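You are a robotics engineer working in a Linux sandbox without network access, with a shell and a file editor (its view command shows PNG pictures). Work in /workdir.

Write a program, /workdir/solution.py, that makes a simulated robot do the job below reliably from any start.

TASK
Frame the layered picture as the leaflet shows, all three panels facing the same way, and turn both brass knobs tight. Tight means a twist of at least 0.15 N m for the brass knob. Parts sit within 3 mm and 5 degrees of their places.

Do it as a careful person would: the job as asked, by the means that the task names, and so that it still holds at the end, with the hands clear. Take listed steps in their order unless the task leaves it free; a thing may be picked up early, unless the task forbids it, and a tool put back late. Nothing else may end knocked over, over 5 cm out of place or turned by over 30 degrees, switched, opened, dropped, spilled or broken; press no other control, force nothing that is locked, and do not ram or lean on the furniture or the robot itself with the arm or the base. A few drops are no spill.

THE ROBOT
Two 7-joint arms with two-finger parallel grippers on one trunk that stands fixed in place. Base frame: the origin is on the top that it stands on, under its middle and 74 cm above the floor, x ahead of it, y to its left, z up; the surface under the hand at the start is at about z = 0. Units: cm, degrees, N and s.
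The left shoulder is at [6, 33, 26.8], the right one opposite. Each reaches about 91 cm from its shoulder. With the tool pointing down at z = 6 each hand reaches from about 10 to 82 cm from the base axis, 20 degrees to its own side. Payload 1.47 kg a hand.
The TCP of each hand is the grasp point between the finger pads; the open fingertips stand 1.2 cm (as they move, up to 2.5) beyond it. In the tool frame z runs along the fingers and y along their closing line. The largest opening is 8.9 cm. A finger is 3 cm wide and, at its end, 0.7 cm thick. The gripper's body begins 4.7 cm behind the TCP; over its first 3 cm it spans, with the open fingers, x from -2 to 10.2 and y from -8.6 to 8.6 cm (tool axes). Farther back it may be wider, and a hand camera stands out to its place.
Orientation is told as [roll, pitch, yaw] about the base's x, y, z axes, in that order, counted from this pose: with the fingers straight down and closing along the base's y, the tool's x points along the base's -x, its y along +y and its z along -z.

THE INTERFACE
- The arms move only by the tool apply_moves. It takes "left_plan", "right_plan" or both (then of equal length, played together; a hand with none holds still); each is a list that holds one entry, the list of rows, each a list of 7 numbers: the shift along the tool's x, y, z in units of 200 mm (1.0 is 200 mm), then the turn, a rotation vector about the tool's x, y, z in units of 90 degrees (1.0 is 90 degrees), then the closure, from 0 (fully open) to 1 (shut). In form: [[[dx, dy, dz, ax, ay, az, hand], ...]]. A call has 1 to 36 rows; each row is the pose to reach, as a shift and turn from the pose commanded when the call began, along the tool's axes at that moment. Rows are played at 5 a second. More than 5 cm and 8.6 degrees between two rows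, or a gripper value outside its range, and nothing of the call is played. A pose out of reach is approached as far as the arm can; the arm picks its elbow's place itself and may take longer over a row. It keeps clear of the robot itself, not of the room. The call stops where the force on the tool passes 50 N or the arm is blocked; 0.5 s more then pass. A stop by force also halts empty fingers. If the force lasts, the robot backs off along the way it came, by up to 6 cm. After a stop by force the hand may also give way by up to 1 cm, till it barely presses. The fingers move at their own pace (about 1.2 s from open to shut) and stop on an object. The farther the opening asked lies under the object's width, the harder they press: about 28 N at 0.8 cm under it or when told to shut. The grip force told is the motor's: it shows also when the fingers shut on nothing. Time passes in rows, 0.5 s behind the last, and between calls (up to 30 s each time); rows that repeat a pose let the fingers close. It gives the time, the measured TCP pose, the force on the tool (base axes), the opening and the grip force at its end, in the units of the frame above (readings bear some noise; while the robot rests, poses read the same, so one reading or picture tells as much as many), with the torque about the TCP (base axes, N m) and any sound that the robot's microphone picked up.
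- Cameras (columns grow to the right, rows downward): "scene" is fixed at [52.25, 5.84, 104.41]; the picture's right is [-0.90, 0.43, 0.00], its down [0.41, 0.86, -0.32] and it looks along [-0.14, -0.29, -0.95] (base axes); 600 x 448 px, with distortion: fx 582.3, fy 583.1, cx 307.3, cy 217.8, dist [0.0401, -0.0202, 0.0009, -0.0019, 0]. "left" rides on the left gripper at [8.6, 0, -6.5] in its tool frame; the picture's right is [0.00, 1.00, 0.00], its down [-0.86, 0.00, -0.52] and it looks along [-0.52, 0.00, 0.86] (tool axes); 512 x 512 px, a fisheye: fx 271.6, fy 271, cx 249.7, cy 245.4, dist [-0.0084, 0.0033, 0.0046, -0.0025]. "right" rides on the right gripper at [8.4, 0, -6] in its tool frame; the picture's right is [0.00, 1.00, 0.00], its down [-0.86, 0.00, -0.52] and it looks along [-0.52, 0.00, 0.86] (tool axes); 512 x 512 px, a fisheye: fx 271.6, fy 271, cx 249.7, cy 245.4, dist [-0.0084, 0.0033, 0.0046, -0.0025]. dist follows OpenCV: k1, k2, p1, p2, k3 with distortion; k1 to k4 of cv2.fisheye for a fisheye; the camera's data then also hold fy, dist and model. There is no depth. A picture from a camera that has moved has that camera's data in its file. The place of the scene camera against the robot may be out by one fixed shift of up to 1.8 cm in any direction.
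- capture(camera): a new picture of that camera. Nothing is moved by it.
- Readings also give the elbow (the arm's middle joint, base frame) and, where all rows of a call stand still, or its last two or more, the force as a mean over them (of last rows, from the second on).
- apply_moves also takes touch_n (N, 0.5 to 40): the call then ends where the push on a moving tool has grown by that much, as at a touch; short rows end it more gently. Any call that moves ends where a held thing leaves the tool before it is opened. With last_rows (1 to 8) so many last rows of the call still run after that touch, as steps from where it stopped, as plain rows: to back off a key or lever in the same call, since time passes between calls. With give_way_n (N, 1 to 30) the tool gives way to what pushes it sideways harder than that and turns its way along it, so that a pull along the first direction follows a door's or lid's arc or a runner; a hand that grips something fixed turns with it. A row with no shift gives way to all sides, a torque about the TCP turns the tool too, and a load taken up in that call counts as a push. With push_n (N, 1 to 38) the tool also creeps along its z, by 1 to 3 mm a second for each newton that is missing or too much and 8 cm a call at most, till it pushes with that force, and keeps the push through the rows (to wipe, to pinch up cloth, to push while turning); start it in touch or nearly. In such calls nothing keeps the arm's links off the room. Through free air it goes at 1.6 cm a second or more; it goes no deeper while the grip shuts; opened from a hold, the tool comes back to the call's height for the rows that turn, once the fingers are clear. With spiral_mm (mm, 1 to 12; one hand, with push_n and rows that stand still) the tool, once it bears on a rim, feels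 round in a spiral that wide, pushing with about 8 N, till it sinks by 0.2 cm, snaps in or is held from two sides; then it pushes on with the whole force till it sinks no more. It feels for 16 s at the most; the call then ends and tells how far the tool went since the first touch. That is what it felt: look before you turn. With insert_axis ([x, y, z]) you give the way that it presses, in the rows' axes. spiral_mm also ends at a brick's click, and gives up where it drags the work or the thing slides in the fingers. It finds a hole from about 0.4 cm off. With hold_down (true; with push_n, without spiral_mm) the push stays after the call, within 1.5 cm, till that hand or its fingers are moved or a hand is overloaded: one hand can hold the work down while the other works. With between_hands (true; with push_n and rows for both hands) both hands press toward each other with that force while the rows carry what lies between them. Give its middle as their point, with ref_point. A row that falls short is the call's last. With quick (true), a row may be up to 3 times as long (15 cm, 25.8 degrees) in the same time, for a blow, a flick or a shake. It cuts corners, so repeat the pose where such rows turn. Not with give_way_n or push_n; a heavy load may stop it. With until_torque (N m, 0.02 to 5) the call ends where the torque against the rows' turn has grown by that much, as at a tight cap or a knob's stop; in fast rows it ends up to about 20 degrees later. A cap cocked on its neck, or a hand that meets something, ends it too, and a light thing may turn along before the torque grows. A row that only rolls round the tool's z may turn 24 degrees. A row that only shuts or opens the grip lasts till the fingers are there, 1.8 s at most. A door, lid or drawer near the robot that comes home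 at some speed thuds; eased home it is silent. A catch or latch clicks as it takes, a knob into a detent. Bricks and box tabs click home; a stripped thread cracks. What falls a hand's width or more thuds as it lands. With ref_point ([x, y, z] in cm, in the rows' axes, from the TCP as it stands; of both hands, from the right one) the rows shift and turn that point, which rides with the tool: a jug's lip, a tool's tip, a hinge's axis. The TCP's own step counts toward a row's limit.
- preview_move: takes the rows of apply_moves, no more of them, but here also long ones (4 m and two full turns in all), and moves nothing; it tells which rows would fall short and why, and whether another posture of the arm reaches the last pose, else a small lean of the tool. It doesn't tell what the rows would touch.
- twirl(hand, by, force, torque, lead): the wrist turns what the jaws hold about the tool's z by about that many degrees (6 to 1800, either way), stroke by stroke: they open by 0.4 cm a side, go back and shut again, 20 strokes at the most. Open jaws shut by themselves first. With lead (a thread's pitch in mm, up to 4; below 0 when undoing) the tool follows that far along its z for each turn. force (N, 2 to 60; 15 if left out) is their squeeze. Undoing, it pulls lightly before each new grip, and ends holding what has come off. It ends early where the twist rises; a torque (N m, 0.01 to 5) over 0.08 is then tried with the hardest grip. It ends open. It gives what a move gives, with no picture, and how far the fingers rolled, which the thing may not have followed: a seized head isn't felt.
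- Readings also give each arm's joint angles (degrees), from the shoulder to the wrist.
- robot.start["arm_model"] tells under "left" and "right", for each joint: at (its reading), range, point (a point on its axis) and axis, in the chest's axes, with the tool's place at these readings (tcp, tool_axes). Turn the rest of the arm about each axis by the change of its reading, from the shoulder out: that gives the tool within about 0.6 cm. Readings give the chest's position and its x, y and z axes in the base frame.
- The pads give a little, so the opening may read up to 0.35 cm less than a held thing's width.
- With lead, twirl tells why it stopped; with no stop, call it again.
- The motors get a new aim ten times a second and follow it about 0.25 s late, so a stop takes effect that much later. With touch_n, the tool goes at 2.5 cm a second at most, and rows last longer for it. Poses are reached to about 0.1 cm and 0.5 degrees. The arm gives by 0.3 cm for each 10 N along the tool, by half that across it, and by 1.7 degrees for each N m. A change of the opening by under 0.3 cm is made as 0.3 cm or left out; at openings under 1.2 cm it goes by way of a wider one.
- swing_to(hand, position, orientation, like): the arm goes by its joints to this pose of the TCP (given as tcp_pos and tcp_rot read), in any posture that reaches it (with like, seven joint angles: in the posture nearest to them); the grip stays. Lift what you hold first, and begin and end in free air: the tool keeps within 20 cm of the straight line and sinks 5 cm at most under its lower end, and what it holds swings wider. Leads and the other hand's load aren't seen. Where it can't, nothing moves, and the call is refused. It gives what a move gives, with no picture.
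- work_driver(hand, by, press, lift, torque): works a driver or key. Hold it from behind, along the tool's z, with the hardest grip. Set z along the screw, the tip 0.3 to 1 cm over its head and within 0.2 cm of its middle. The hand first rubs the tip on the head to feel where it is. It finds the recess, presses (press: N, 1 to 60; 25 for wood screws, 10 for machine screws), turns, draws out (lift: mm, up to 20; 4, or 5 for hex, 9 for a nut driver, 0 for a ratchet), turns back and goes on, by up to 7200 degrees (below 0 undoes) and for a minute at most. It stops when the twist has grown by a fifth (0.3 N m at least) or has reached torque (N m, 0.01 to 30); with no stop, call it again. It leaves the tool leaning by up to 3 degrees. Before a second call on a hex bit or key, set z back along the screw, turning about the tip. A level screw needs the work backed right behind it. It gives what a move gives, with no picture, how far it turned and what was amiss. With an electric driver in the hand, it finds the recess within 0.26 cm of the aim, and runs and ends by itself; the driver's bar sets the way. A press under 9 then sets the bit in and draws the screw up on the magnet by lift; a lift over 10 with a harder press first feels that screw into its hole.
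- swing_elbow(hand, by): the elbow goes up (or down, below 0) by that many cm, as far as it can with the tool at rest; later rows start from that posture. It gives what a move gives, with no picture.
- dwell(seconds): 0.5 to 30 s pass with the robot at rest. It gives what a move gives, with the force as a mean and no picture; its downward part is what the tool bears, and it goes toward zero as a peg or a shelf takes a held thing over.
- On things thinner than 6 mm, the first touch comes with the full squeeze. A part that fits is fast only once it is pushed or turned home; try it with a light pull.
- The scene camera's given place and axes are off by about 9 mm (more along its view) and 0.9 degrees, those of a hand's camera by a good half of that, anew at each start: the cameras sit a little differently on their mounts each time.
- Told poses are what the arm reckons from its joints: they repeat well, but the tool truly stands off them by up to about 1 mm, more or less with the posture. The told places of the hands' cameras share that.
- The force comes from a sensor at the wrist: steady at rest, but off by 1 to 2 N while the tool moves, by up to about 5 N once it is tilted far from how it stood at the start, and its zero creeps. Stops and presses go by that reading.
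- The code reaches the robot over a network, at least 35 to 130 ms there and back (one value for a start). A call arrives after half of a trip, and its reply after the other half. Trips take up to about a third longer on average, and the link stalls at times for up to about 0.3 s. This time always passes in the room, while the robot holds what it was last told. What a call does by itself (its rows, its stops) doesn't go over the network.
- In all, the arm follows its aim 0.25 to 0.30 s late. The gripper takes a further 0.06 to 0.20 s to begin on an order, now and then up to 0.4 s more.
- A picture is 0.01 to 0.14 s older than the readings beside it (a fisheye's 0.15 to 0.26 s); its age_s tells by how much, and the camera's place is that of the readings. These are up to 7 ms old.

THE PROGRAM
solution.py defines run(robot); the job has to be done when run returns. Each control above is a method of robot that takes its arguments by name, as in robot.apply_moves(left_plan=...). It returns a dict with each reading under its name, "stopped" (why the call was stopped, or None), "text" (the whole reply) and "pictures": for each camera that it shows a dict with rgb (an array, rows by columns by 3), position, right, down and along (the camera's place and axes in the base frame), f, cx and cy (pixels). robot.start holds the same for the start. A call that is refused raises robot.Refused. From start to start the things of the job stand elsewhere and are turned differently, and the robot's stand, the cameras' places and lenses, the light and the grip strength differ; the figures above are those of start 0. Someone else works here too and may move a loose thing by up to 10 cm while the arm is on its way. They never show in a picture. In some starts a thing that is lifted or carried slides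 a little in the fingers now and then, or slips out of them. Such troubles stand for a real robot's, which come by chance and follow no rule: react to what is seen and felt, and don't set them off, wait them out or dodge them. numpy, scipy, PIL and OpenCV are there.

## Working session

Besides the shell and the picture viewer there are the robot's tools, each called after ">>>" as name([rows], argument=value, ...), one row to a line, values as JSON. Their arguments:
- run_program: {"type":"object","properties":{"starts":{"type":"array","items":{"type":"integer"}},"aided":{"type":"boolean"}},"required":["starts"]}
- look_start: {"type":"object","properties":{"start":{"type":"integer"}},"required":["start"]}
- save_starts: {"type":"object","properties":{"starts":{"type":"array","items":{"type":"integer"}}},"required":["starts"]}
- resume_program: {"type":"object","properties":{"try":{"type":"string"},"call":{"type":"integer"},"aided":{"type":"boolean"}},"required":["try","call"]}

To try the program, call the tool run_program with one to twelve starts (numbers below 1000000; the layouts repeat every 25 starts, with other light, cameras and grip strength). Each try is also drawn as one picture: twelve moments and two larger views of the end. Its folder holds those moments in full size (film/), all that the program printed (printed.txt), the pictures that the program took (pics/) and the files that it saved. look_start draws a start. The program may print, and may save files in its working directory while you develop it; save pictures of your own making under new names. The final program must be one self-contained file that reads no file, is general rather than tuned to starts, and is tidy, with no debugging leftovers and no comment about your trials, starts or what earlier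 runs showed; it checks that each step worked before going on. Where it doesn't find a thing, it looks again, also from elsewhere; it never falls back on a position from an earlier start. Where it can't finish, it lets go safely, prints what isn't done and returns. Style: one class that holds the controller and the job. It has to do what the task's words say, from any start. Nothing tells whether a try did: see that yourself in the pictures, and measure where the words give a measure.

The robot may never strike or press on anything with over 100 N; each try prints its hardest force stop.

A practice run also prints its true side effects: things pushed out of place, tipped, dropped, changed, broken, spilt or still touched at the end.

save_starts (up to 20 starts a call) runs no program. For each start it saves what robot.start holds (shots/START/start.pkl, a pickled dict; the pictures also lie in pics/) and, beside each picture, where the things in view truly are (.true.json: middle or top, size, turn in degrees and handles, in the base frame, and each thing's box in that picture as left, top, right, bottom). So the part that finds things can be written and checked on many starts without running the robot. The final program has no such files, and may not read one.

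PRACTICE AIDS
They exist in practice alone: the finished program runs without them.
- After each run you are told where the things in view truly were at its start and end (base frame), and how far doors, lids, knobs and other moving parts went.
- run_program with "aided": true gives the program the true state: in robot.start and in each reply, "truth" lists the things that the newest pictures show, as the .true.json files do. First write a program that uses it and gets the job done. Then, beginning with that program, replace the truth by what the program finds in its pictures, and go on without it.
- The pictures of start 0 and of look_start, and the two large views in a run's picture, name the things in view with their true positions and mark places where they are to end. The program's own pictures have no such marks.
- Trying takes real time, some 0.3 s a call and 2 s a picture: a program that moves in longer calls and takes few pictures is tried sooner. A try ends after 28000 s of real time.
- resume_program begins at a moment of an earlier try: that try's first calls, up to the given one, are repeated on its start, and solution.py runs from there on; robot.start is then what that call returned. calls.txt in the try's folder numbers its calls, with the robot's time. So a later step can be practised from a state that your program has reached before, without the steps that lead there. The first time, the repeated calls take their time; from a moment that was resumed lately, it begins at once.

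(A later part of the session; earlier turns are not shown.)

```bash
cd /workdir && sed -n 372,398p src/1_base.py && cat src/3_vision.py
```

```text
            x = 0.6 if k % 2 else 1.2
            rows.append(edge((x, y, z), (x, walls[k + 1], z), end, X, BLACK, NONE))
    ribs = [(0.5, 1.2, walls[k], walls[k + 1], 0, POST_HEIGHT) for k in (0, 2, 4, 6)]
    return Record(edges=np.vstack(rows), solid=boxes(
        (-0.8, 0.6, -2.3, 2.3, 0, POST_HEIGHT), tenon, (-0.2, 0.2, -0.2, 0.2, POST_HEIGHT, STUD_TOP), *ribs))


def rail_shape():
    body = (-11.3, 11.3, -2.3, 2.3, -RAIL_HEIGHT / 2, RAIL_HEIGHT / 2)
    holes = [hole_edges(circle(x, s * RAIL_HEIGHT / 2, 0.4)[::s], s * Z, PALE)
             for x in (SOCKET, -SOCKET) for s in (1, -1)]
    return Record(solid=boxes(body), edges=np.vstack([box_edges(body, BLACK, NONE, 1)] + holes))


def panel_shape(name, paint):
    """A panel stands on its origin, with the painted face toward -y."""
    xs = np.linspace(-PANEL_HALF, PANEL_HALF, 25)
    rim = [(-PANEL_HALF, 0)] + list(zip(xs, panel_top(name, xs))) + [(PANEL_HALF, 0), (-PANEL_HALF, 0)]
    rows = []
    for (x0, z0), (x1, z1) in zip(rim, rim[1:]):
        out = unit(np.array([z0 - z1, 0, x1 - x0]))
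        rows += [edge((x0, -0.2, z0), (x1, -0.2, z1), -Y, out, WOOD if out[2] > 0.5 else ANY, paint),
                 edge((x0, 0.2, z0), (x1, 0.2, z1), Y, out, *((WOOD, BLACK) if out[2] > 0.5 else (BRASS, NONE)))]
    for x, end in ((PANEL_HALF, X), (-PANEL_HALF, -X)):
        for z, face in ((panel_top(name, x), Z), (0, -Z)):
            rows.append(edge((x, -0.1, z), (x, 0.1, z), face, end, BRASS, PALE, 0.07, 20))
    slices = [(a, b, -0.2, 0.2, 0, panel_top(name, np.linspace(a, b, 5)).min())
    # ------------------------------------------------------------ seeing

    def snap(self, hand):
        """A picture from the hand's camera, taken once the arm has come to rest."""
        self.note(self.robot.dwell(seconds=0.5))
        return self.make_view(hand, self.robot.capture(camera=hand)['pictures'][hand])

    def make_view(self, hand, picture):
        if hand not in self.mount:
            axes = Rotation.from_matrix(np.column_stack([picture[name] for name in ('right', 'down', 'along')]))
            self.mount[hand] = inverse(self.tool(hand)) @ make_pose(picture['position'], axes.as_matrix())
        gripper = place_boxes(self.tool(hand), grown(gripper_boxes(self.width(hand))[:10], 0.12))
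        robot = np.vstack([gripper, grown(TRUNK, 0.5), column_boxes(hand), self.arm_solid(OTHER[hand]),
                           arm_boxes(hand, self.joints(hand))])
        rows, columns = np.indices(picture['rgb'].shape[:2])
        inside = np.hypot(columns - picture['cx'], rows - picture['cy']) < 1.05 * picture['f']
        inside = cv2.erode(inside.astype(np.uint8), np.ones((9, 9)), borderValue=0)
        return Record(hand=hand, lens=picture, tool=self.tool(hand), robot=robot, inside=inside,
                      light=None, materials=None)

    def camera(self, view):
        return view.tool @ self.mount[view.hand]

    def nearest_views(self, views, point, count):
        """Those of the views that show the point best, the very best last."""
        def cost(view):
            camera = self.camera(view)
            screens = np.vstack([view.robot] + [solid_of(t) for t in self.all_of('leaflet')])
            unseen = (not sample(view.inside, project(view.lens, camera, point[None]))[0]
                      or hidden(point[None], camera[:3, 3], screens)[0])
            return np.linalg.norm(camera[:3, 3] - point) + 1000 * unseen + 25 * (view.hand not in self.calibrated)
        return sorted(views, key=cost, reverse=True)[-count:]

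    def look_round(self, points, distance, ignore=(), hands=HANDS, spin=0.0):
        """Gives one view of the points after the other, from different sides. With spin, the hand
        is also turned differently for each."""
        middle, options = points.mean(0), []
        for hand in sorted(hands, key=lambda hand: hand in self.parked):
            tools = np.array([
                flat_pose(*middle, yaw) @ TOOL_DOWN @ turn('y', lean)
                @ shift(*(-distance * scale * unit(np.array([x, y, 1])) - self.mount[hand][:3, 3]))
                for yaw in range(0, 360, 30) for lean in (-20, 0, 20) for x in (0.1, -0.5) for y in (-0.5, 0, 0.5)
                for scale in (1, 1.35)])
            costs, postures = self.postures(hand, [tools], self.hand_solid(hand), self.obstacles(hand), 3)
            eyes, screens = (tools @ self.mount[hand])[:, :3, 3], self.obstacles(hand, ignore)
            for k in np.nonzero(costs < np.inf)[0]:
                unseen = hidden(points, eyes[k], np.vstack([screens, column_boxes(hand)]))
                costs[k] += 4 * unseen.mean() + 2 * (np.linalg.norm(eyes[k] - middle) / distance - 1)
            options.append((np.sort(costs)[30], hand, tools, eyes, costs, postures))
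            if options[-1][0] < 1.5:
                break
        _, hand, tools, eyes, costs, postures = min(options, key=lambda option: option[0])
        if len(hands) > 1:
            self.calibrate(hand)
        while costs.min() < np.inf:
            k = np.argmin(costs + np.linalg.norm(postures - self.joints(hand), axis=1) / 200)
            self.travel(hand, postures[k])
            yield self.snap(hand)
            costs += 2 * ramp(angle_between(eyes - middle, eyes[k] - middle), 60, 5)
            costs += spin * ramp(angle_between(tools[:, :3, 0], tools[k, :3, 0]), 150, 0)
        raise RuntimeError('there is no place to look from')

    def find_edges(self, thing, view, camera, reach, screens):
        """Looks for the thing's edges within `reach` pixels of where its pose puts them."""
        shape = SHAPES[thing.kind]
        eye = place(inverse(thing.pose), camera[:3, 3])
        rows = np.vstack([shape.edges] + round_edges(thing.kind, eye))
        sight = unit(eye - rows[:, :3])
        first, second = np.sum(rows[:, 6:9] * sight, 1) > 0, np.sum(rows[:, 9:12] * sight, 1) > 0
        crease = first & second
        contrast = np.where(crease, rows[:, 13], rows[:, 12]).astype(int)
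        inward = -rows[:, 9:12] - rows[:, 6:9] * ~crease[:, None]
        across = unit(np.cross(sight, rows[:, 3:6]))
        across *= np.where(np.sum(across * inward, 1) < 0, -1, 1)[:, None]
        points = place(thing.pose, rows[:, :3])
        across, along = across @ thing.pose[:3, :3].T, rows[:, 3:6] @ thing.pose[:3, :3].T
        pixel, ahead, inner = project(view.lens, camera, np.stack(
            [points, points + 0.01 * along, points + 0.01 * across]))
        seen = (first | second) & (contrast != NONE) & (sample(view.inside, pixel) > 0)
        if thing.kind != 'knob':
            screens = np.vstack([screens, grown(solid_of(thing), -0.03)])
        if seen.any():
            seen[seen] = ~hidden(points[seen], camera[:3, 3], np.vstack([screens, view.robot]))
        if not seen.any():
            return None
        pixel, contrast, tangent = pixel[seen], contrast[seen], (ahead - pixel)[seen] * 100
        weight = np.minimum(np.linalg.norm(tangent, axis=1), 16) * rows[seen, 14] / 10
        tangent = unit(tangent)
        normal = tangent[:, ::-1] * (1, -1)
        scale = np.sum((inner[seen] - pixel) * normal, 1) * 100
        normal *= np.sign(scale)[:, None]

        if view.light is None:
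            view.light = cv2.GaussianBlur((view.lens['rgb'] / np.float32(255)) ** np.float32(2.2), (0, 0), 0.7)
        steps = np.arange(-np.ceil(reach) - 2, np.ceil(reach) + 2.1, 0.5)
        line = pixel[:, None] + steps[:, None] * normal[:, None]
        profile = sum(sample(view.light, line + k * tangent[:, None], cv2.INTER_CUBIC) for k in (-1.5, 0, 1.5)) / 3
        slope = np.linalg.norm(profile[:, 4:-2] - profile[:, 2:-4], axis=2)
        tone = np.log(np.maximum(profile, 0) + 0.004) / 2.2
        jump, steps = tone[:, 7:-1] - tone[:, 1:-7], steps[4:-4]
        jump = np.where((contrast == ANY)[:, None], 0.7 * np.linalg.norm(jump, axis=2),
                        np.maximum(np.sum(jump * CONTRAST[contrast][:, None], 2), 0))
        before, here, after = slope[:, :-2], slope[:, 1:-1], slope[:, 2:]
        strength = jump ** 2 / (jump ** 2 + 0.12 ** 2) * ((here >= before) & (here > after))
        best = np.arange(len(pixel)), (strength * np.exp(-(steps / reach) ** 2)).argmax(1)
        bend = np.minimum(before[best] - 2 * here[best] + after[best], -1e-9)
        offset = steps[best[1]] + np.clip(0.25 * (before[best] - after[best]) / bend, -0.25, 0.25)
        return Record(points=points[seen], gain=across[seen] * np.abs(scale)[:, None], offset=offset,
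                      strength=strength[best], weight=weight, faint=(crease[seen] & (contrast == ANY)))

    def fit(self, thing, views, reaches=(8, 5, 3, 2, 1.5), slack=LOOSE, calibrate=()):
        """Moves the thing with all that sits in it, and the mounts of the cameras to calibrate, till
        its edges lie on those in the views. Each view but the last may be a little off as a whole,
        as the arm's readings are.

        Gives the weight of the edges in sight (seen), the share of them that was met (match), and
        the weight of those met less a part of those missed (evidence).
        """
        members = self.family(thing)
        screens = [grown(np.vstack([boxes()] + [solid_of(t) for t in self.others([member])]), -0.08)
                   for member in members]
        pivot = (thing.pose if thing.kind in PANELS and slack is not LOOSE else
                 self.tool(thing.hand) @ shift(z=PAD_MIDDLE) if thing.hand else shift(*middle_of(thing)))
        tools = [view.tool for view in views]
        errors = [(0.4, 0.4) if view.hand not in {*self.calibrated, *calibrate} else
                  (0.001, 0.001) if view is views[-1] and not calibrate else (0.045, 0.07) for view in views]
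        spread = np.r_[slack, (1, 1, 1, 0.7, 0.7, 0.7) * len(calibrate), np.repeat(errors, 3)]
        moved = np.zeros(len(spread))
        for reach in reaches:
            normal, right, tally = np.diag(spread ** -2.0), -moved / spread ** 2, np.zeros(3)
            for (member, screen), (k, view) in itertools.product(zip(members, screens), enumerate(views)):
                camera = tools[k] @ self.mount[view.hand]
                edges = self.find_edges(member, view, camera, reach, screen)
                if edges is None:
                    continue
                blocks = {0: (pivot, 1), 1 + len(calibrate) + k: (tools[k], -1)}
                if view.hand in calibrate:
                    blocks[1 + calibrate.index(view.hand)] = (camera, -1)
                columns = np.concatenate([6 * block + np.arange(6) for block in blocks])
                slopes = np.hstack([sign * part @ frame[:3, :3] for frame, sign in blocks.values() for part in (
                    edges.gain, np.radians(np.cross(edges.points - frame[:3, 3], edges.gain)))])
                weight = edges.weight * edges.strength / (max(0.4, reach / 2.5) ** 2 + edges.offset ** 2)
                normal[np.ix_(columns, columns)] += slopes.T @ (slopes * weight[:, None])
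                right[columns] += slopes.T @ (weight * edges.offset)
                met, plain = edges.strength * np.exp(-(edges.offset / 1.2) ** 2), edges.weight * ~edges.faint
                tally += plain.sum(), plain @ met, edges.weight @ (met - np.where(edges.faint, 0.15, 0.35))
            change = np.linalg.solve(normal, right)
            moved += change
            steps = iter(change.reshape(-1, 6))
            self.relocate(thing, pivot @ twist(next(steps)) @ inverse(pivot) @ thing.pose)
            for hand in calibrate:
                self.mount[hand] = self.mount[hand] @ twist(next(steps))
            tools = [tool @ twist(next(steps)) for tool in tools]
        return Record(seen=tally[0], match=tally[1] / (tally[0] + 1), evidence=tally[2], pose=thing.pose)

    def best_fit(self, thing, poses, views, *settings):
        """Fits the thing from each of the poses and keeps the fit with most evidence. Its lead tells
        how far it is ahead of the next."""
        fits = []
        for pose in poses:
            self.relocate(thing, pose)
            fits.append(self.fit(thing, views, *settings))
        fits.sort(key=lambda fit: -fit.evidence)
        fits[0].lead = fits[0].evidence - fits[min(1, len(fits) - 1)].evidence
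        self.relocate(thing, fits[0].pose)
        return fits[0]

    def refresh(self, thing, view):
        """Corrects the pose of a thing, which may have been moved or have slid, by one new view.
        False if the view shows that it isn't there."""
        before, pads = thing.pose, view.tool @ shift(z=PAD_MIDDLE)
        if not thing.hand:
            slack, starts, reaches = FLAT, [before], (16, 11, 7, 5, 3, 2, 1.5)
        elif thing.kind in (*PANELS, 'knob'):
            slack, starts, reaches = LEVEL, [before @ shift(x) for x in np.arange(-1.5, 1.6, 0.25)], (8, 5, 3, 2, 1.5)
        else:
            slack, reaches = GRIPPED, (10, 6, 4, 3, 2, 1.5)
            starts = [pads @ shift(x, 0, z) @ turn('y', angle) @ inverse(pads) @ before
                      for x in (0, -0.7, 0.7) for z in (0, 0.7) for angle in range(-15, 16, 5)]
        near = self.best_fit(thing, [before], [view], reaches[-4 if thing.hand else -3:], np.minimum(slack, KNOWN))
        far = self.best_fit(thing, starts, [view], reaches, slack)
        fit = far if far.match > max(near.match + 0.06, 0.45) else near
        self.relocate(thing, fit.pose)
        if thing.hand:
            thing.hold = inverse(view.tool) @ thing.pose
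        return fit.seen < 6 or fit.match > 0.4

    def plan_map(self, views, names, height, screens=()):
        """For each cell of the grid at this height, the share of the views that show these materials."""
        points = np.dstack([GRID, np.full(GRID.shape[:2], height, np.float32)])
        shown, total = np.zeros((2,) + GRID.shape[:2], np.float32)
        for view in views:
            camera, usable = self.camera(view), view.inside.copy()
            for box in corners(np.vstack([view.robot, *screens])):
                outline = project(view.lens, camera, ((box[:, None] + box) / 2).reshape(-1, 3))
                if sample(view.inside, outline).any():
                    cv2.fillConvexPoly(usable, cv2.convexHull(outline.astype(np.int32)), 0)
            pixels = project(view.lens, camera, points)
            weight = sample(usable, pixels) * (2500 / np.sum((points - np.float32(camera[:3, 3])) ** 2, -1)) ** 1.5
            shown += weight * sample(self.material(view, names), pixels) / 255
            total += weight
        return shown / (total + 0.05)

    def material(self, view, names):
        if view.materials is None:
            view.materials = materials(view.lens['rgb'])
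        return np.max([view.materials[name] for name in names], axis=0)

    def footprint(self, solid, margin):
        """The grid's cells that lie under the boxes."""
        mask = np.zeros(GRID.shape[:2], np.uint8)
        for box in corners(grown(solid, margin)):
            cells = np.round((box[:, :2] - GRID[0, 0]) / CELL).astype(np.int32)
            cv2.fillConvexPoly(mask, cv2.convexHull(cells), 1)
        return mask > 0

    def open_map(self, views, names, height, without=()):
        """A plan map of the table that leaves out the leaflet, the frame and the known things of some kinds."""
        screens = [solid_of(t)[:2] for t in self.all_of('leaflet')] + [solid_of(t) for t in self.things if t.done]
        plan = self.plan_map(views, names, height, [grown(solid, 0.7) for solid in screens])
        for thing in self.all_of(*without):
            plan[self.footprint(solid_of(thing), 0.4)] *= 0.3
        return plan * self.table

    # ------------------------------------------------------------ finding the things

    def find(self, kind, views):
        """Looks in the views for one more thing of this kind, and adds it to the known ones."""
        propose, reaches, slack, least = {
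            'leaflet': (self.leaflet_poses, (20, 14, 10, 6, 4, 3, 2), FLAT, 0.25),
            'plinth': (self.plinth_poses, (12, 8, 5, 3, 2, 1.5), FLAT, 0.4),
            'rack': (self.rack_poses, (12, 8, 5, 3, 2, 1.5), FLAT, 0.25),
            'board': (self.board_poses, (12, 8, 5, 3, 2, 1.5), FLAT, 0.2),
            'rail': (self.rail_poses, (8, 5, 3, 2, 1.5), LOOSE, 0.45),
            'post': (self.post_poses, (10, 7, 5, 3, 2, 1.5), LOOSE, 0.4),
            'knob': (self.knob_poses, (8, 5, 3, 2, 1.5), LOOSE, 0.35),
        }.get(kind, (self.panel_poses, (5, 3, 2, 1.5), SLOTTED, 0.35))
        fits = []
        for poses in propose(views, kind):
            thing = new_thing(kind, poses[0])
            fit = self.best_fit(thing, poses, self.nearest_views(views, middle_of(thing), 6), reaches, slack)
            if all(np.linalg.norm(middle_of(thing) - middle_of(twin)) > 1.8 for twin in self.all_of(kind)):
                fits.append(fit)
        fits = [fit for fit in fits if fit.match > least]
        if not fits:
            return None
        self.things.append(new_thing(kind, max(fits, key=lambda fit: fit.evidence / (fit.seen + 20)).pose))
        return self.things[-1]

    def leaflet_poses(self, views, _):
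        layers = []
        for height in (5, 13, 22):
            filled = ramp(self.plan_map(views, ['table', 'floor', 'wood'], height), 0.3, 0.1)
            filled *= ramp(self.plan_map(views, ['pale'], height), 0.15, 0.4)
            y = -9.9 + height * np.tan(np.radians(30))
            layers.append((filled, [(0.33, 0, y + 1, 40, 2), (-0.2, 0, y - 4, 40, 3),
                                    (-0.06, 25, y, 4, 2), (-0.06, -25, y, 4, 2)]))
        return [[flat_pose(x, y, 0, yaw)] for x, y, yaw in best_matches(layers, range(0, 360, 6), 0, 3, 2, 6)]

    def plinth_poses(self, views, _):
        layers = [(self.open_map(views, ['pale'], PLINTH_TOP), framed(25, 8.5))]
        return [[flat_pose(x, y, 0, yaw)] for x, y, yaw in best_matches(layers, range(0, 180, 6), 0.2, 2, 2)]

    def rack_poses(self, views, _):
        layers = [(self.open_map(views, ['wood', *PANELS], 1.5), framed(21.5, 16, 2, 1.0)),
                  (self.open_map(views, ['meadow', 'sky'], 6), [(1, 0, 0, 20, 14)])]
        return [[flat_pose(x, y, 0, yaw + k) for k in (0, 90)]
                for x, y, yaw in best_matches(layers, range(0, 180, 6), 0.2, 4, 2, 6)]

    def board_poses(self, views, _):
        plan = self.open_map(views, ['wood', 'brass'], 0.8, ['rack']) + 0.5 * self.open_map(views, ['black'], 2)
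        return [[flat_pose(x, y, 0, yaw + k) for k in (0, 90, 180, 270)]
                for x, y, yaw in best_matches([(plan, framed(25, 22, 2, 1.0))], range(0, 180, 6), 0.2, 2, 2)]

    def rail_poses(self, views, _):
        layers = [(self.open_map(views, ['black'], 2, ['rack']), framed(22.6, 4.6))]
        return [[flat_pose(x, y, z, yaw) for z in (1.2, 2.4)]
                for x, y, yaw in best_matches(layers, range(0, 180, 4), 0.35, 3)]

    def post_poses(self, views, _):
        known = ['rail', 'post']
        upright = np.min([self.open_map(views, ['black'], z, known) for z in (5, 9, 13)], axis=0)
        for x, y, _ in best_matches([(upright, [(1, 0, 0, 2, 2), (-0.5, 0, 0, 10, 10)])], [0], 0.25, 4):
            yield [flat_pose(x, y, 2.1, yaw) @ shift(-0.2) for yaw in range(0, 180, 30)]
        lying = self.open_map(views, ['black'], 2.5, known)
        for x, y, yaw in best_matches([(lying, framed(12.5, 4.6))], range(0, 180, 6), 0.3, 3):
            yield [flat_pose(x, y, z, yaw + k) @ turn('y', -90) @ shift(-0.2, 0, -POST_HEIGHT / 2)
                   for k in (0, 180) for z in (1.5, 3.3)]

    def knob_poses(self, views, _):
        layers = [(self.open_map(views, ['brass'], 1.8, ['knob']), [(1, 0, 0, 2, 2), (-0.5, 0, 0, 6, 6)])]
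        return [[pose_along((x, y, 1.7), axis, X) for axis in (Z, X, -X, Y, -Y)]
                for x, y, _ in best_matches(layers, [0], 0.2, 4)]

    def panel_poses(self, views, _):
        return [[rack.pose @ slot] for rack in self.all_of('rack') for slot in self.free_slots(rack)]

    def free_slots(self, rack):
        """The poses that a panel can have in the rack's empty slots."""
        taken = [(inverse(rack.pose) @ panel.pose)[:3, 3] for panel in self.all_of(*PANELS)]
        return [slot for slot in SLOTS if all(np.linalg.norm(slot[:3, 3] - point) > 2 for point in taken)]

    def find_table(self, views, leaflet):
        """Finds the table's strip and its bare parts. The wall rises along the edge behind the leaflet."""
        self.bare = self.open_map(views, ['table'], 0) > 0.5
        backs = (leaflet.pose @ turn('z', np.arange(-45, 45)))[:, :3, 1]
        depths = np.arange(-150, 150)
        profiles = np.array([np.histogram(GRID[self.bare] @ back[:2], depths)[0] for back in backs], np.float32)
        profiles = cv2.blur(profiles, (5, 1))
        best = np.sum((profiles[:, 6:] - profiles[:, :-6]) ** 2, 1).argmax()
        front, rear = depths[np.nonzero(profiles[best] > 0.25 * profiles[best].max())[0][[0, -1]]]
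        depth = GRID @ backs[best, :2]
        self.wall = place_boxes(pose_along((0, 0, 0), Z, backs[best]), boxes(rear, rear + 50, -200, 200, 0, 200))
        reach = np.min([np.linalg.norm(GRID - SHOULDER[hand][:2], axis=-1) for hand in HANDS], 0)
        self.table = (depth > front - 4) & (depth < rear) & (reach < 92) & (reach > 6)
        self.bare &= self.table
```

```bash
cd /workdir && cat src/4_job.py src/5_skills.py
```

```text
    # ------------------------------------------------------------ the survey

    def survey(self):
        """Looks the table over from high up and finds the things on it."""
        for hand in ('left', 'right'):
            self.move(hand, shift(z=42 - self.tool(hand)[2, 3]) @ self.tool(hand))
        self.map_table(list(self.overview(self.swing)))

    def overview(self, go):
        """Gives views of the whole table; `go` takes an arm to a posture."""
        for hand, *stop in SURVEY:
            tools = self.ready_pose(hand, *stop)[None]
            (cost,), (posture,) = self.postures(hand, [tools], self.hand_solid(hand), self.obstacles(hand), 1)
            if cost < np.inf:
                go(hand, posture)
                yield self.snap(hand)

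    def map_table(self, views):
        leaflet = self.find('leaflet', views)
        if leaflet is None:
            raise RuntimeError('the leaflet was not found')
        self.find_table(views, leaflet)
        plinth = self.find('plinth', views)
        if plinth is None:
            raise RuntimeError('the plinth was not found')
        self.fit(plinth, views, (10, 6, 4, 3, 2, 1.5), FLAT, HANDS)
        self.calibrated = {'right'}
        for kind in ('rack', 'sky', 'hills', 'meadow', 'board', 'rail', 'post', 'post', 'knob', 'knob'):
            self.find(kind, views)
        for panel in self.all_of(*PANELS):
            panel.base, = self.all_of('rack')
            self.face(panel, views)
        self.calibrated = set()

    def find_again(self, thing, views):
        """Looks in the views for a thing that has left its place. True if it was found."""
        known, self.things = self.things, self.others(self.family(thing))
        found = self.find(thing.kind, views)
        self.things = known
        if found:
            turns = (0, 180) if thing.kind in ('plinth', 'rack') else (0,)
            self.relocate(thing, min(found.pose @ turn('z', turns), key=lambda pose: apart(pose, thing.pose)[1]))
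            thing.base = found.base
        return found is not None

    def search(self, thing):
        """Looks for a thing that has left its place: round that place, then all over the table."""
        looks = self.look_round(middle_of(thing) * (1, 1, 0) + circle(0, 2, 10), 32)
        views = []
        for more in (itertools.islice(looks, 2), itertools.islice(looks, 2), self.overview(self.travel)):
            views += more
            if self.find_again(thing, views):
                return
        raise RuntimeError(f'the {thing.kind} was not found')

    def calibrate(self, hand):
        """Finds how the hand's camera sits on its mount, from views of the plinth."""
        if hand not in self.calibrated:
            plinth, = self.all_of('plinth')
            looks = self.look_round(corners(solid_of(plinth))[0, 1::2], 22, [plinth], [hand], 2.0)
            self.fit(plinth, list(itertools.islice(looks, 4)), (10, 6, 4, 3, 2, 1.5), FLAT, (hand,))
            self.calibrated.add(hand)

    # ------------------------------------------------------------ places

    def goals(self, kind):
        """The places in the frame that are open to a part of this kind."""
        plinth, = self.all_of('plinth')
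        top = PLINTH_TOP + POST_HEIGHT
        if kind == 'rail':
            poses = [flat_pose(0, 0, top + RAIL_HEIGHT / 2, yaw) for yaw in (0, 180)]
            return [new_spot(plinth, poses, STUD_TOP - POST_HEIGHT, final=True)]
        if kind in PANELS:
            groove = shift(0, (PANELS.index(kind) - 1) * GROOVE_PITCH, PLINTH_TOP)
            spots = [new_spot(plinth, [turn('z', yaw) @ groove], POST_HEIGHT, (0, 1, 2, 4), True) for yaw in (0, 180)]
            return [spot for spot in spots if all(apart(spot_pose(spot, spot.poses[0]), panel.pose)[1] < 90
                                                  for panel in self.all_of(*PANELS) if panel.done)]
        if kind == 'post':
            spots = [new_spot(plinth, [turn('z', yaw) @ shift(-SOCKET, 0, PLINTH_TOP)], TENON, final=True)
                     for yaw in (0, 180)]
        else:
            spots = [new_spot(plinth, shift(x, 0, top + RAIL_HEIGHT - KNOB_BASE) @ SPINS, 1.0, final=True)
                     for x in (SOCKET, -SOCKET)]
        return [spot for spot in spots if all(apart(spot_pose(spot, spot.poses[0]), twin.pose)[0] > 5
                                              for twin in self.all_of(kind) if twin.done)]

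    def rests(self, thing):
        """The places where a part may be put down to be grasped anew."""
        if thing.kind in PANELS:
            return [new_spot(rack, [slot], RACK_TOP - RACK_FLOOR)
                    for rack in self.all_of('rack') for slot in self.free_slots(rack)]
        places = [flat_pose(x, y, 0, yaw) for x, y in self.bare_places(thing) for yaw in range(0, 360, 45)]
        if thing.kind == 'rail':
            return [new_spot(None, [pose @ shift(z=RAIL_HEIGHT / 2)]) for pose in places]
        if thing.kind == 'knob':
            drops = (0, 0.25, 0.5)
            return [new_spot(None, pose @ shift(z=-KNOB_BASE) @ SPINS, drops=drops) for pose in places[::8]] + [
                new_spot(None, pose @ shift(z=1.28) @ turn('y', 90) @ SPINS[::6], drops=drops) for pose in places]
        return [new_spot(goal.base, [goal.poses[0] @ turn('z', 180)], TENON) for goal in self.goals('post')] + [
            new_spot(None, [pose @ shift(z=1) @ turn('y', side) @ shift(-0.2, 0, -POST_HEIGHT / 2)])
            for pose in places for side in (90, -90)]

    def bare_places(self, thing):
        """Places on the bare table, near the plinth, with room for the thing and the hand."""
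        bare = self.bare & ~self.footprint(np.vstack([TRUNK] + [solid_of(t) for t in self.others([thing])]), 0)
        room = cv2.distanceTransform(bare.astype(np.uint8), cv2.DIST_L2, 5) * CELL
        needed = np.linalg.norm(corners(solid_of(thing)) - middle_of(thing), axis=-1).max()
        reach = np.min([np.abs(np.linalg.norm(GRID - SHOULDER[hand][:2], axis=-1) - 45) for hand in HANDS], 0)
        away = np.linalg.norm(GRID - self.all_of('plinth')[0].pose[:2, 3], axis=-1)
        score = np.where(room > needed, np.minimum(room, needed + 8) - np.maximum(reach - 15, 0) - away / 10, -np.inf)
        places = []
        while len(places) < 2 and score.max() > -np.inf:
            places.append(GRID[np.unravel_index(score.argmax(), score.shape)].astype(float))
            score[np.linalg.norm(GRID - places[-1], axis=-1) < 15] = -np.inf
        return places

    def source(self, thing):
        """The place where the thing is now."""
        if thing.kind == 'knob':
            thing.pose = pose_along(thing.pose[:3, 3], thing.pose[:3, 2], Z)
            return new_spot(thing, SPINS)
        if in_rack(thing):
            slot = inverse(thing.base.pose) @ slot_of(thing)
            spot = new_spot(thing.base, slot @ turn('x', np.array([0, -3, 3, -6, 6, -8, 8])), RACK_TOP - RACK_FLOOR)
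            spot.costs = [0, 0.3, 0.3, 0.8, 0.8, 1.2, 1.2]
            return spot
        return new_spot(thing, [np.eye(4)], TENON if thing.kind == 'post' and thing.pose[2, 2] > 0.9 else 0)

    # ------------------------------------------------------------ handling a part

    def examine(self, thing):
        """Looks at a part from close by and fits its pose. False if it isn't there."""
        points = corners(solid_of(thing)).reshape(-1, 3)
        points = points[points[:, 2] >= np.median(points[:, 2])]
        looks = self.look_round(points, 15 if thing.kind == 'knob' else 19, [thing])
        views = [next(looks)]
        while True:
            views.append(next(looks))
            if thing.base:
                self.fit(thing.base, views, slack=FLAT)
            if in_rack(thing):
                fit = [self.fit_in_rack(panel, views) for panel in self.family(thing.base)[1:] + [thing]][-1]
            elif thing.base:
                fit = self.best_fit(thing, self.lookalikes(thing), views, (5, 3, 2, 1.5))
            else:
                fit = self.best_fit(thing, self.lookalikes(thing), views, (10, 7, 5, 3, 2, 1.5))
            sure = self.face(thing, views) > 1 if thing.kind in PANELS else thing.kind != 'post' or fit.lead > 4
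            if fit.match < 0.45 or sure or len(views) == 4:
                break
        if thing.kind == 'knob' and thing.pose[2, 2] > 0.985:
            self.best_fit(thing, [shift(*thing.pose[:3, 3])], views, (3, 2, 1.5), (1, 1, 1, 0.01, 0.01, 0.01))
        return fit.match >= 0.45

    def fit_in_rack(self, panel, views):
        """Fits a panel that stands in a slot, where it can only lean a little."""
        self.face(panel, views)
        return self.best_fit(panel, slot_of(panel) @ turn('x', np.array([0, -3, 3])), views, (4, 3, 2, 1.5), SLOTTED)

    @staticmethod
    def lookalikes(thing):
        """The poses that a distant view may have taken for each other."""
        if thing.kind == 'post':
            return [thing.pose, thing.pose @ flat_pose(0.4, 0, 0, 180)]
        if thing.kind == 'knob':
            axes = [Z, -Z] + [pose[:3, 0] for pose in SPINS[::2]]
            return [thing.pose] + [pose_along(thing.pose[:3, 3], axis, X) for axis in axes]
        return [thing.pose]

    def face(self, panel, views):
        """Turns the panel's pose round if its paint is seen on the other side. Gives how sure that is."""
        xs = np.linspace(-8, 8, 17)
        points, vote = place(panel.pose, np.column_stack([xs, 0 * xs, panel_top(panel.kind, xs) - 1.6])), 0.0
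        for view in views:
            camera = self.camera(view)
            pixels, sight = project(view.lens, camera, points), camera[:3, 3] - points
            screens = np.vstack([view.robot] + [solid_of(thing) for thing in self.others([panel])])
            seen = (sample(view.inside, pixels) > 0) & ~hidden(points, camera[:3, 3], grown(screens, 0.2))
            facing = -unit(sight) @ panel.pose[:3, 1]
            weight = seen * np.sign(facing) * ramp(np.abs(facing), 0.15, 0.5) * 20 / np.linalg.norm(sight, axis=1)
            vote += weight @ (sample(self.material(view, [panel.kind]), pixels) / 255 - 0.3)
        if vote < -0.5:
            panel.pose = panel.pose @ turn('z', 180)
        return abs(vote)

    def pick(self, thing, way):
        hand, grasp = way.hand, way.grasp
        self.calibrate(hand)
        self.grip(hand, grasp.opening)
        self.travel(hand, way.joints)
        if not self.refresh(thing.base or thing, self.snap(hand)):
            raise RuntimeError(f'the {thing.kind} is no longer where it was')
        pose = spot_pose(way.spot, way.pose)
        entry = pose @ grasp.pose
        away = way_out(entry, way.spot.depth)[1]
        if in_rack(thing):
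            # The hand leans to pass a taller neighbour, and rights itself before it grips.
            entry = shift(*(0.7 * (thing.pose @ grasp.pose - entry) @ (0, 0, PAD_MIDDLE, 1))[:3]) @ entry
            pose = slot_of(thing) @ turn('x', np.clip(step_between(slot_of(thing), pose)[3], -2, 2))
        near, far = way_out(entry, way.spot.depth)
        self.move(hand, far)
        if not self.glide(hand, near, entry, pose @ grasp.pose, pace=0.5, touch_n=5):
            self.glide(hand, far)
            raise RuntimeError(f'the fingers met something on their way to the {thing.kind}')
        self.grip(hand, 0)
        if abs(self.width(hand) - grasp.width + 0.1) > 0.3:
            self.grip(hand, min(self.width(hand) + 1.4, FULL_OPENING))
            self.glide(hand, near, far)
            raise RuntimeError(f'the {thing.kind} was not grasped')
        thing.hand, thing.grasp, thing.base = hand, grasp, None
        thing.hold = inverse(self.tool(hand)) @ pose
        self.move(hand, way_out(self.tool(hand), way.spot.depth)[0], pace=0.4, touch_n=12)
        self.move(hand, away, pace=2)

    def way_for_held(self, thing, spots):
        """The best way to one of the spots for a thing as it now sits in the fingers, or None."""
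        grasp = Record(**{**vars(thing.grasp), 'pose': inverse(thing.hold)})
        ways = [way for spot in spots for way in self.ways(thing, spot, thing.hand, [grasp], -0.05)]
        return min(ways, key=lambda way: way.cost, default=None)

    def line_up(self, thing, way):
        """Brings the held thing over its place, by what the camera shows of both. Gives the tool's
        pose for that place."""
        self.travel(way.hand, way.joints)
        for _ in range(2):
            view = self.snap(way.hand)
            seen = self.refresh(thing, view)
            distance, angle = apart(way.grasp.pose, inverse(thing.hold))
            if not seen or distance > (0.22 if thing.kind in PANELS else 0.7) or angle > 4:
                raise RuntimeError(f'the {thing.kind} has slid in the fingers')
            if way.spot.base and not self.refresh(way.spot.base, view):
                raise RuntimeError(f'the {way.spot.base.kind} is no longer where it was')
            tool = spot_pose(way.spot, way.pose) @ inverse(thing.hold)
            self.move(way.hand, way_out(tool, way.spot.depth - way.drop)[0], pace=1.5)
        return tool

    def level_out(self, panel):
        """Presses a held panel's lower edge on a level surface, which turns it straight in the fingers
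        and shows how deep it sits in them."""
        hand, plinth = panel.hand, self.all_of('plinth')[0]
        ledges = [flat_pose(0, y, PLINTH_TOP, yaw) for y in (-3.4, 3.4) for yaw in (0, 180)]
        bare = [flat_pose(x, y, 0, yaw) for x, y in self.bare_places(panel) for yaw in range(0, 360, 45)]
        way = (self.way_for_held(panel, [new_spot(plinth, ledges, POST_HEIGHT)])
               or self.way_for_held(panel, [new_spot(None, [pose], 4) for pose in bare]))
        if way is None:
            raise RuntimeError(f'there is no room to set the {panel.kind} straight')
        self.travel(hand, way.joints)
        pose = spot_pose(way.spot, way.pose)
        self.glide(hand, shift(z=1.5) @ pose @ way.grasp.pose, pace=0.5, touch_n=12)
        if not self.glide(hand, shift(z=-1.5) @ pose @ way.grasp.pose, pace=0.12, touch_n=14):
            panel.hold, panel.pose = inverse(self.tool(hand)) @ pose, pose
            self.refresh(panel, self.snap(hand))
        self.move(hand, way_out(self.tool(hand), way.spot.depth)[1], pace=2)

    def put(self, thing, way):
        hand, spot = way.hand, way.spot
        tool = self.line_up(thing, way)
        if thing.kind == 'knob' and spot.final:
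            return self.screw_on(thing, hand, tool)
        if thing.kind in PANELS and spot.final:
            tool = self.thread_in(thing, tool, spot.depth - way.drop)
        elif spot.depth:
            tool = self.feel_in(hand, tool, spot)
        if self.glide(hand, shift(z=0.5) @ tool, pace=0.4, touch_n=5):
            self.glide(hand, shift(z=-0.3) @ tool, pace=0.12, touch_n=4)
        if spot.depth and self.tool(hand)[2, 3] > tool[2, 3] + 0.4:
            self.move(hand, *way_out(tool, spot.depth - way.drop), pace=1)
            raise RuntimeError(f'the {thing.kind} stuck on its way in')
        self.let_go(thing)
        thing.pose, thing.base = shift(z=-way.drop) @ thing.pose, spot.base
        self.move(hand, *way_out(self.tool(hand), spot.depth - way.drop))

    def thread_in(self, panel, tool, depth):
        """Enters a panel into its grooves corner first: the lower corner goes in with room to spare
        and nudges its post outward, which makes room for the other. Gives the tool's pose for the
        panel's place."""
        hand, side = panel.hand, np.sign(place(inverse(panel.hold), HAND_CAMERA)[0])
        near, far = ((0, 0), (0, 0), (0, 1), (0, -1), (1, 1), (-1, -1))[panel.misses % 6]
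        pose = tool @ panel.hold @ flat_pose(0, 0.08 * (near + far), 0, 0.5 * side * (near - far))
        corner = shift(z=depth) @ pose @ shift(side * PANEL_HALF)
        path = [corner @ shift(side * x, 0, z) @ turn('y', side * tilt) @ shift(-side * PANEL_HALF) @ inverse(panel.hold)
                for x, z, tilt in ((-0.25, 0.4, 5), (-0.25, -0.8, 5), (0.25, -0.8, 4.5), (0.25, -0.8, 0), (0, -1, 0))]
        self.move(hand, path[0], pace=1)
        if not self.glide(hand, *path[1:], pace=0.12, touch_n=2.5):
            panel.misses += 1
            self.move(hand, shift(z=3) @ self.tool(hand), pace=0.5)
            raise RuntimeError(f'the {panel.kind} missed its grooves')
        return pose @ inverse(panel.hold)

    def let_go(self, thing):
        hand, thing.hand = thing.hand, None
        self.grip(hand, thing.grasp.opening)

    def feel_in(self, hand, tool, spot):
        """Lowers the held thing till it has entered its seat; where it lands on the rim, it is
        tried again a little aside. Gives the tool's pose for the place that was found."""
        for x, y in ((0, 0), (1, 0), (-1, 0), (0, 1), (0, -1), (2, 0), (-2, 0), (1, 1), (-1, -1), (1, -1), (-1, 1)):
            aim = shift(*(spot.base.pose[:3, :2] @ (0.09 * x, 0.15 * y))) @ tool
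            self.glide(hand, shift(z=spot.depth + 0.3) @ aim, pace=0.3)
            if self.glide(hand, shift(z=spot.depth - 0.7) @ aim, pace=0.12, touch_n=3):
                return aim
            self.glide(hand, shift(z=spot.depth + 0.3) @ aim)
        raise RuntimeError('the part does not go into its place')

    def screw_on(self, knob, hand, tool):
        self.glide(hand, shift(z=-0.3) @ tool, pace=0.12, touch_n=3)
        knob.hand = None
        for _ in range(2):
            self.note(self.robot.twirl(hand=hand, by=1800, force=15, torque=0.25, lead=1.0))
        self.closure[hand] = -1
        self.grip(hand, 5)
        self.move(hand, shift(z=6) @ self.tool(hand))

    # ------------------------------------------------------------ the job

    def is_home(self, thing):
        for goal in self.goals(thing.kind):
            for pose in goal.poses:
                distance, angle = apart(spot_pose(goal, pose), thing.pose)
                if distance < 0.3 and (angle < 4 or thing.kind == 'knob'):
                    return True
        return False

    def install(self, kind):
        thing = min((t for t in self.all_of(kind) if not t.done), key=lambda t: t.pose[2, 2])
        for _ in range(6):
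            try:
                if thing.hand:
                    way = self.way_for_held(thing, self.goals(kind) if thing.grasp.exact else []) or self.way_for_held(
                        thing, self.rests(thing))
                    if way is None:
                        raise ValueError('no way')
                    self.put(thing, way)
                if not self.examine(thing):
                    self.search(thing)
                    continue
                if self.is_home(thing):
                    thing.done, thing.base = True, self.all_of('plinth')[0]
                    return
                transfer = self.plan(thing, self.source(thing), self.goals(kind), self.rests(thing), 1)
                if transfer is None:
                    raise ValueError(f'no way to take the {kind} to its place')
                self.pick(thing, transfer.pick)
                self.put(thing, transfer.put)
            except RuntimeError as trouble:
                print(trouble)
        raise ValueError('too many attempts')

    def run(self):
        if not self.things:
            self.survey()
        for kind in ('post', 'post', *PANELS, 'rail', 'knob', 'knob')[sum(t.done for t in self.things):]:
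            self.install(kind)


def run(robot):
    PictureFramer(robot).run()
```

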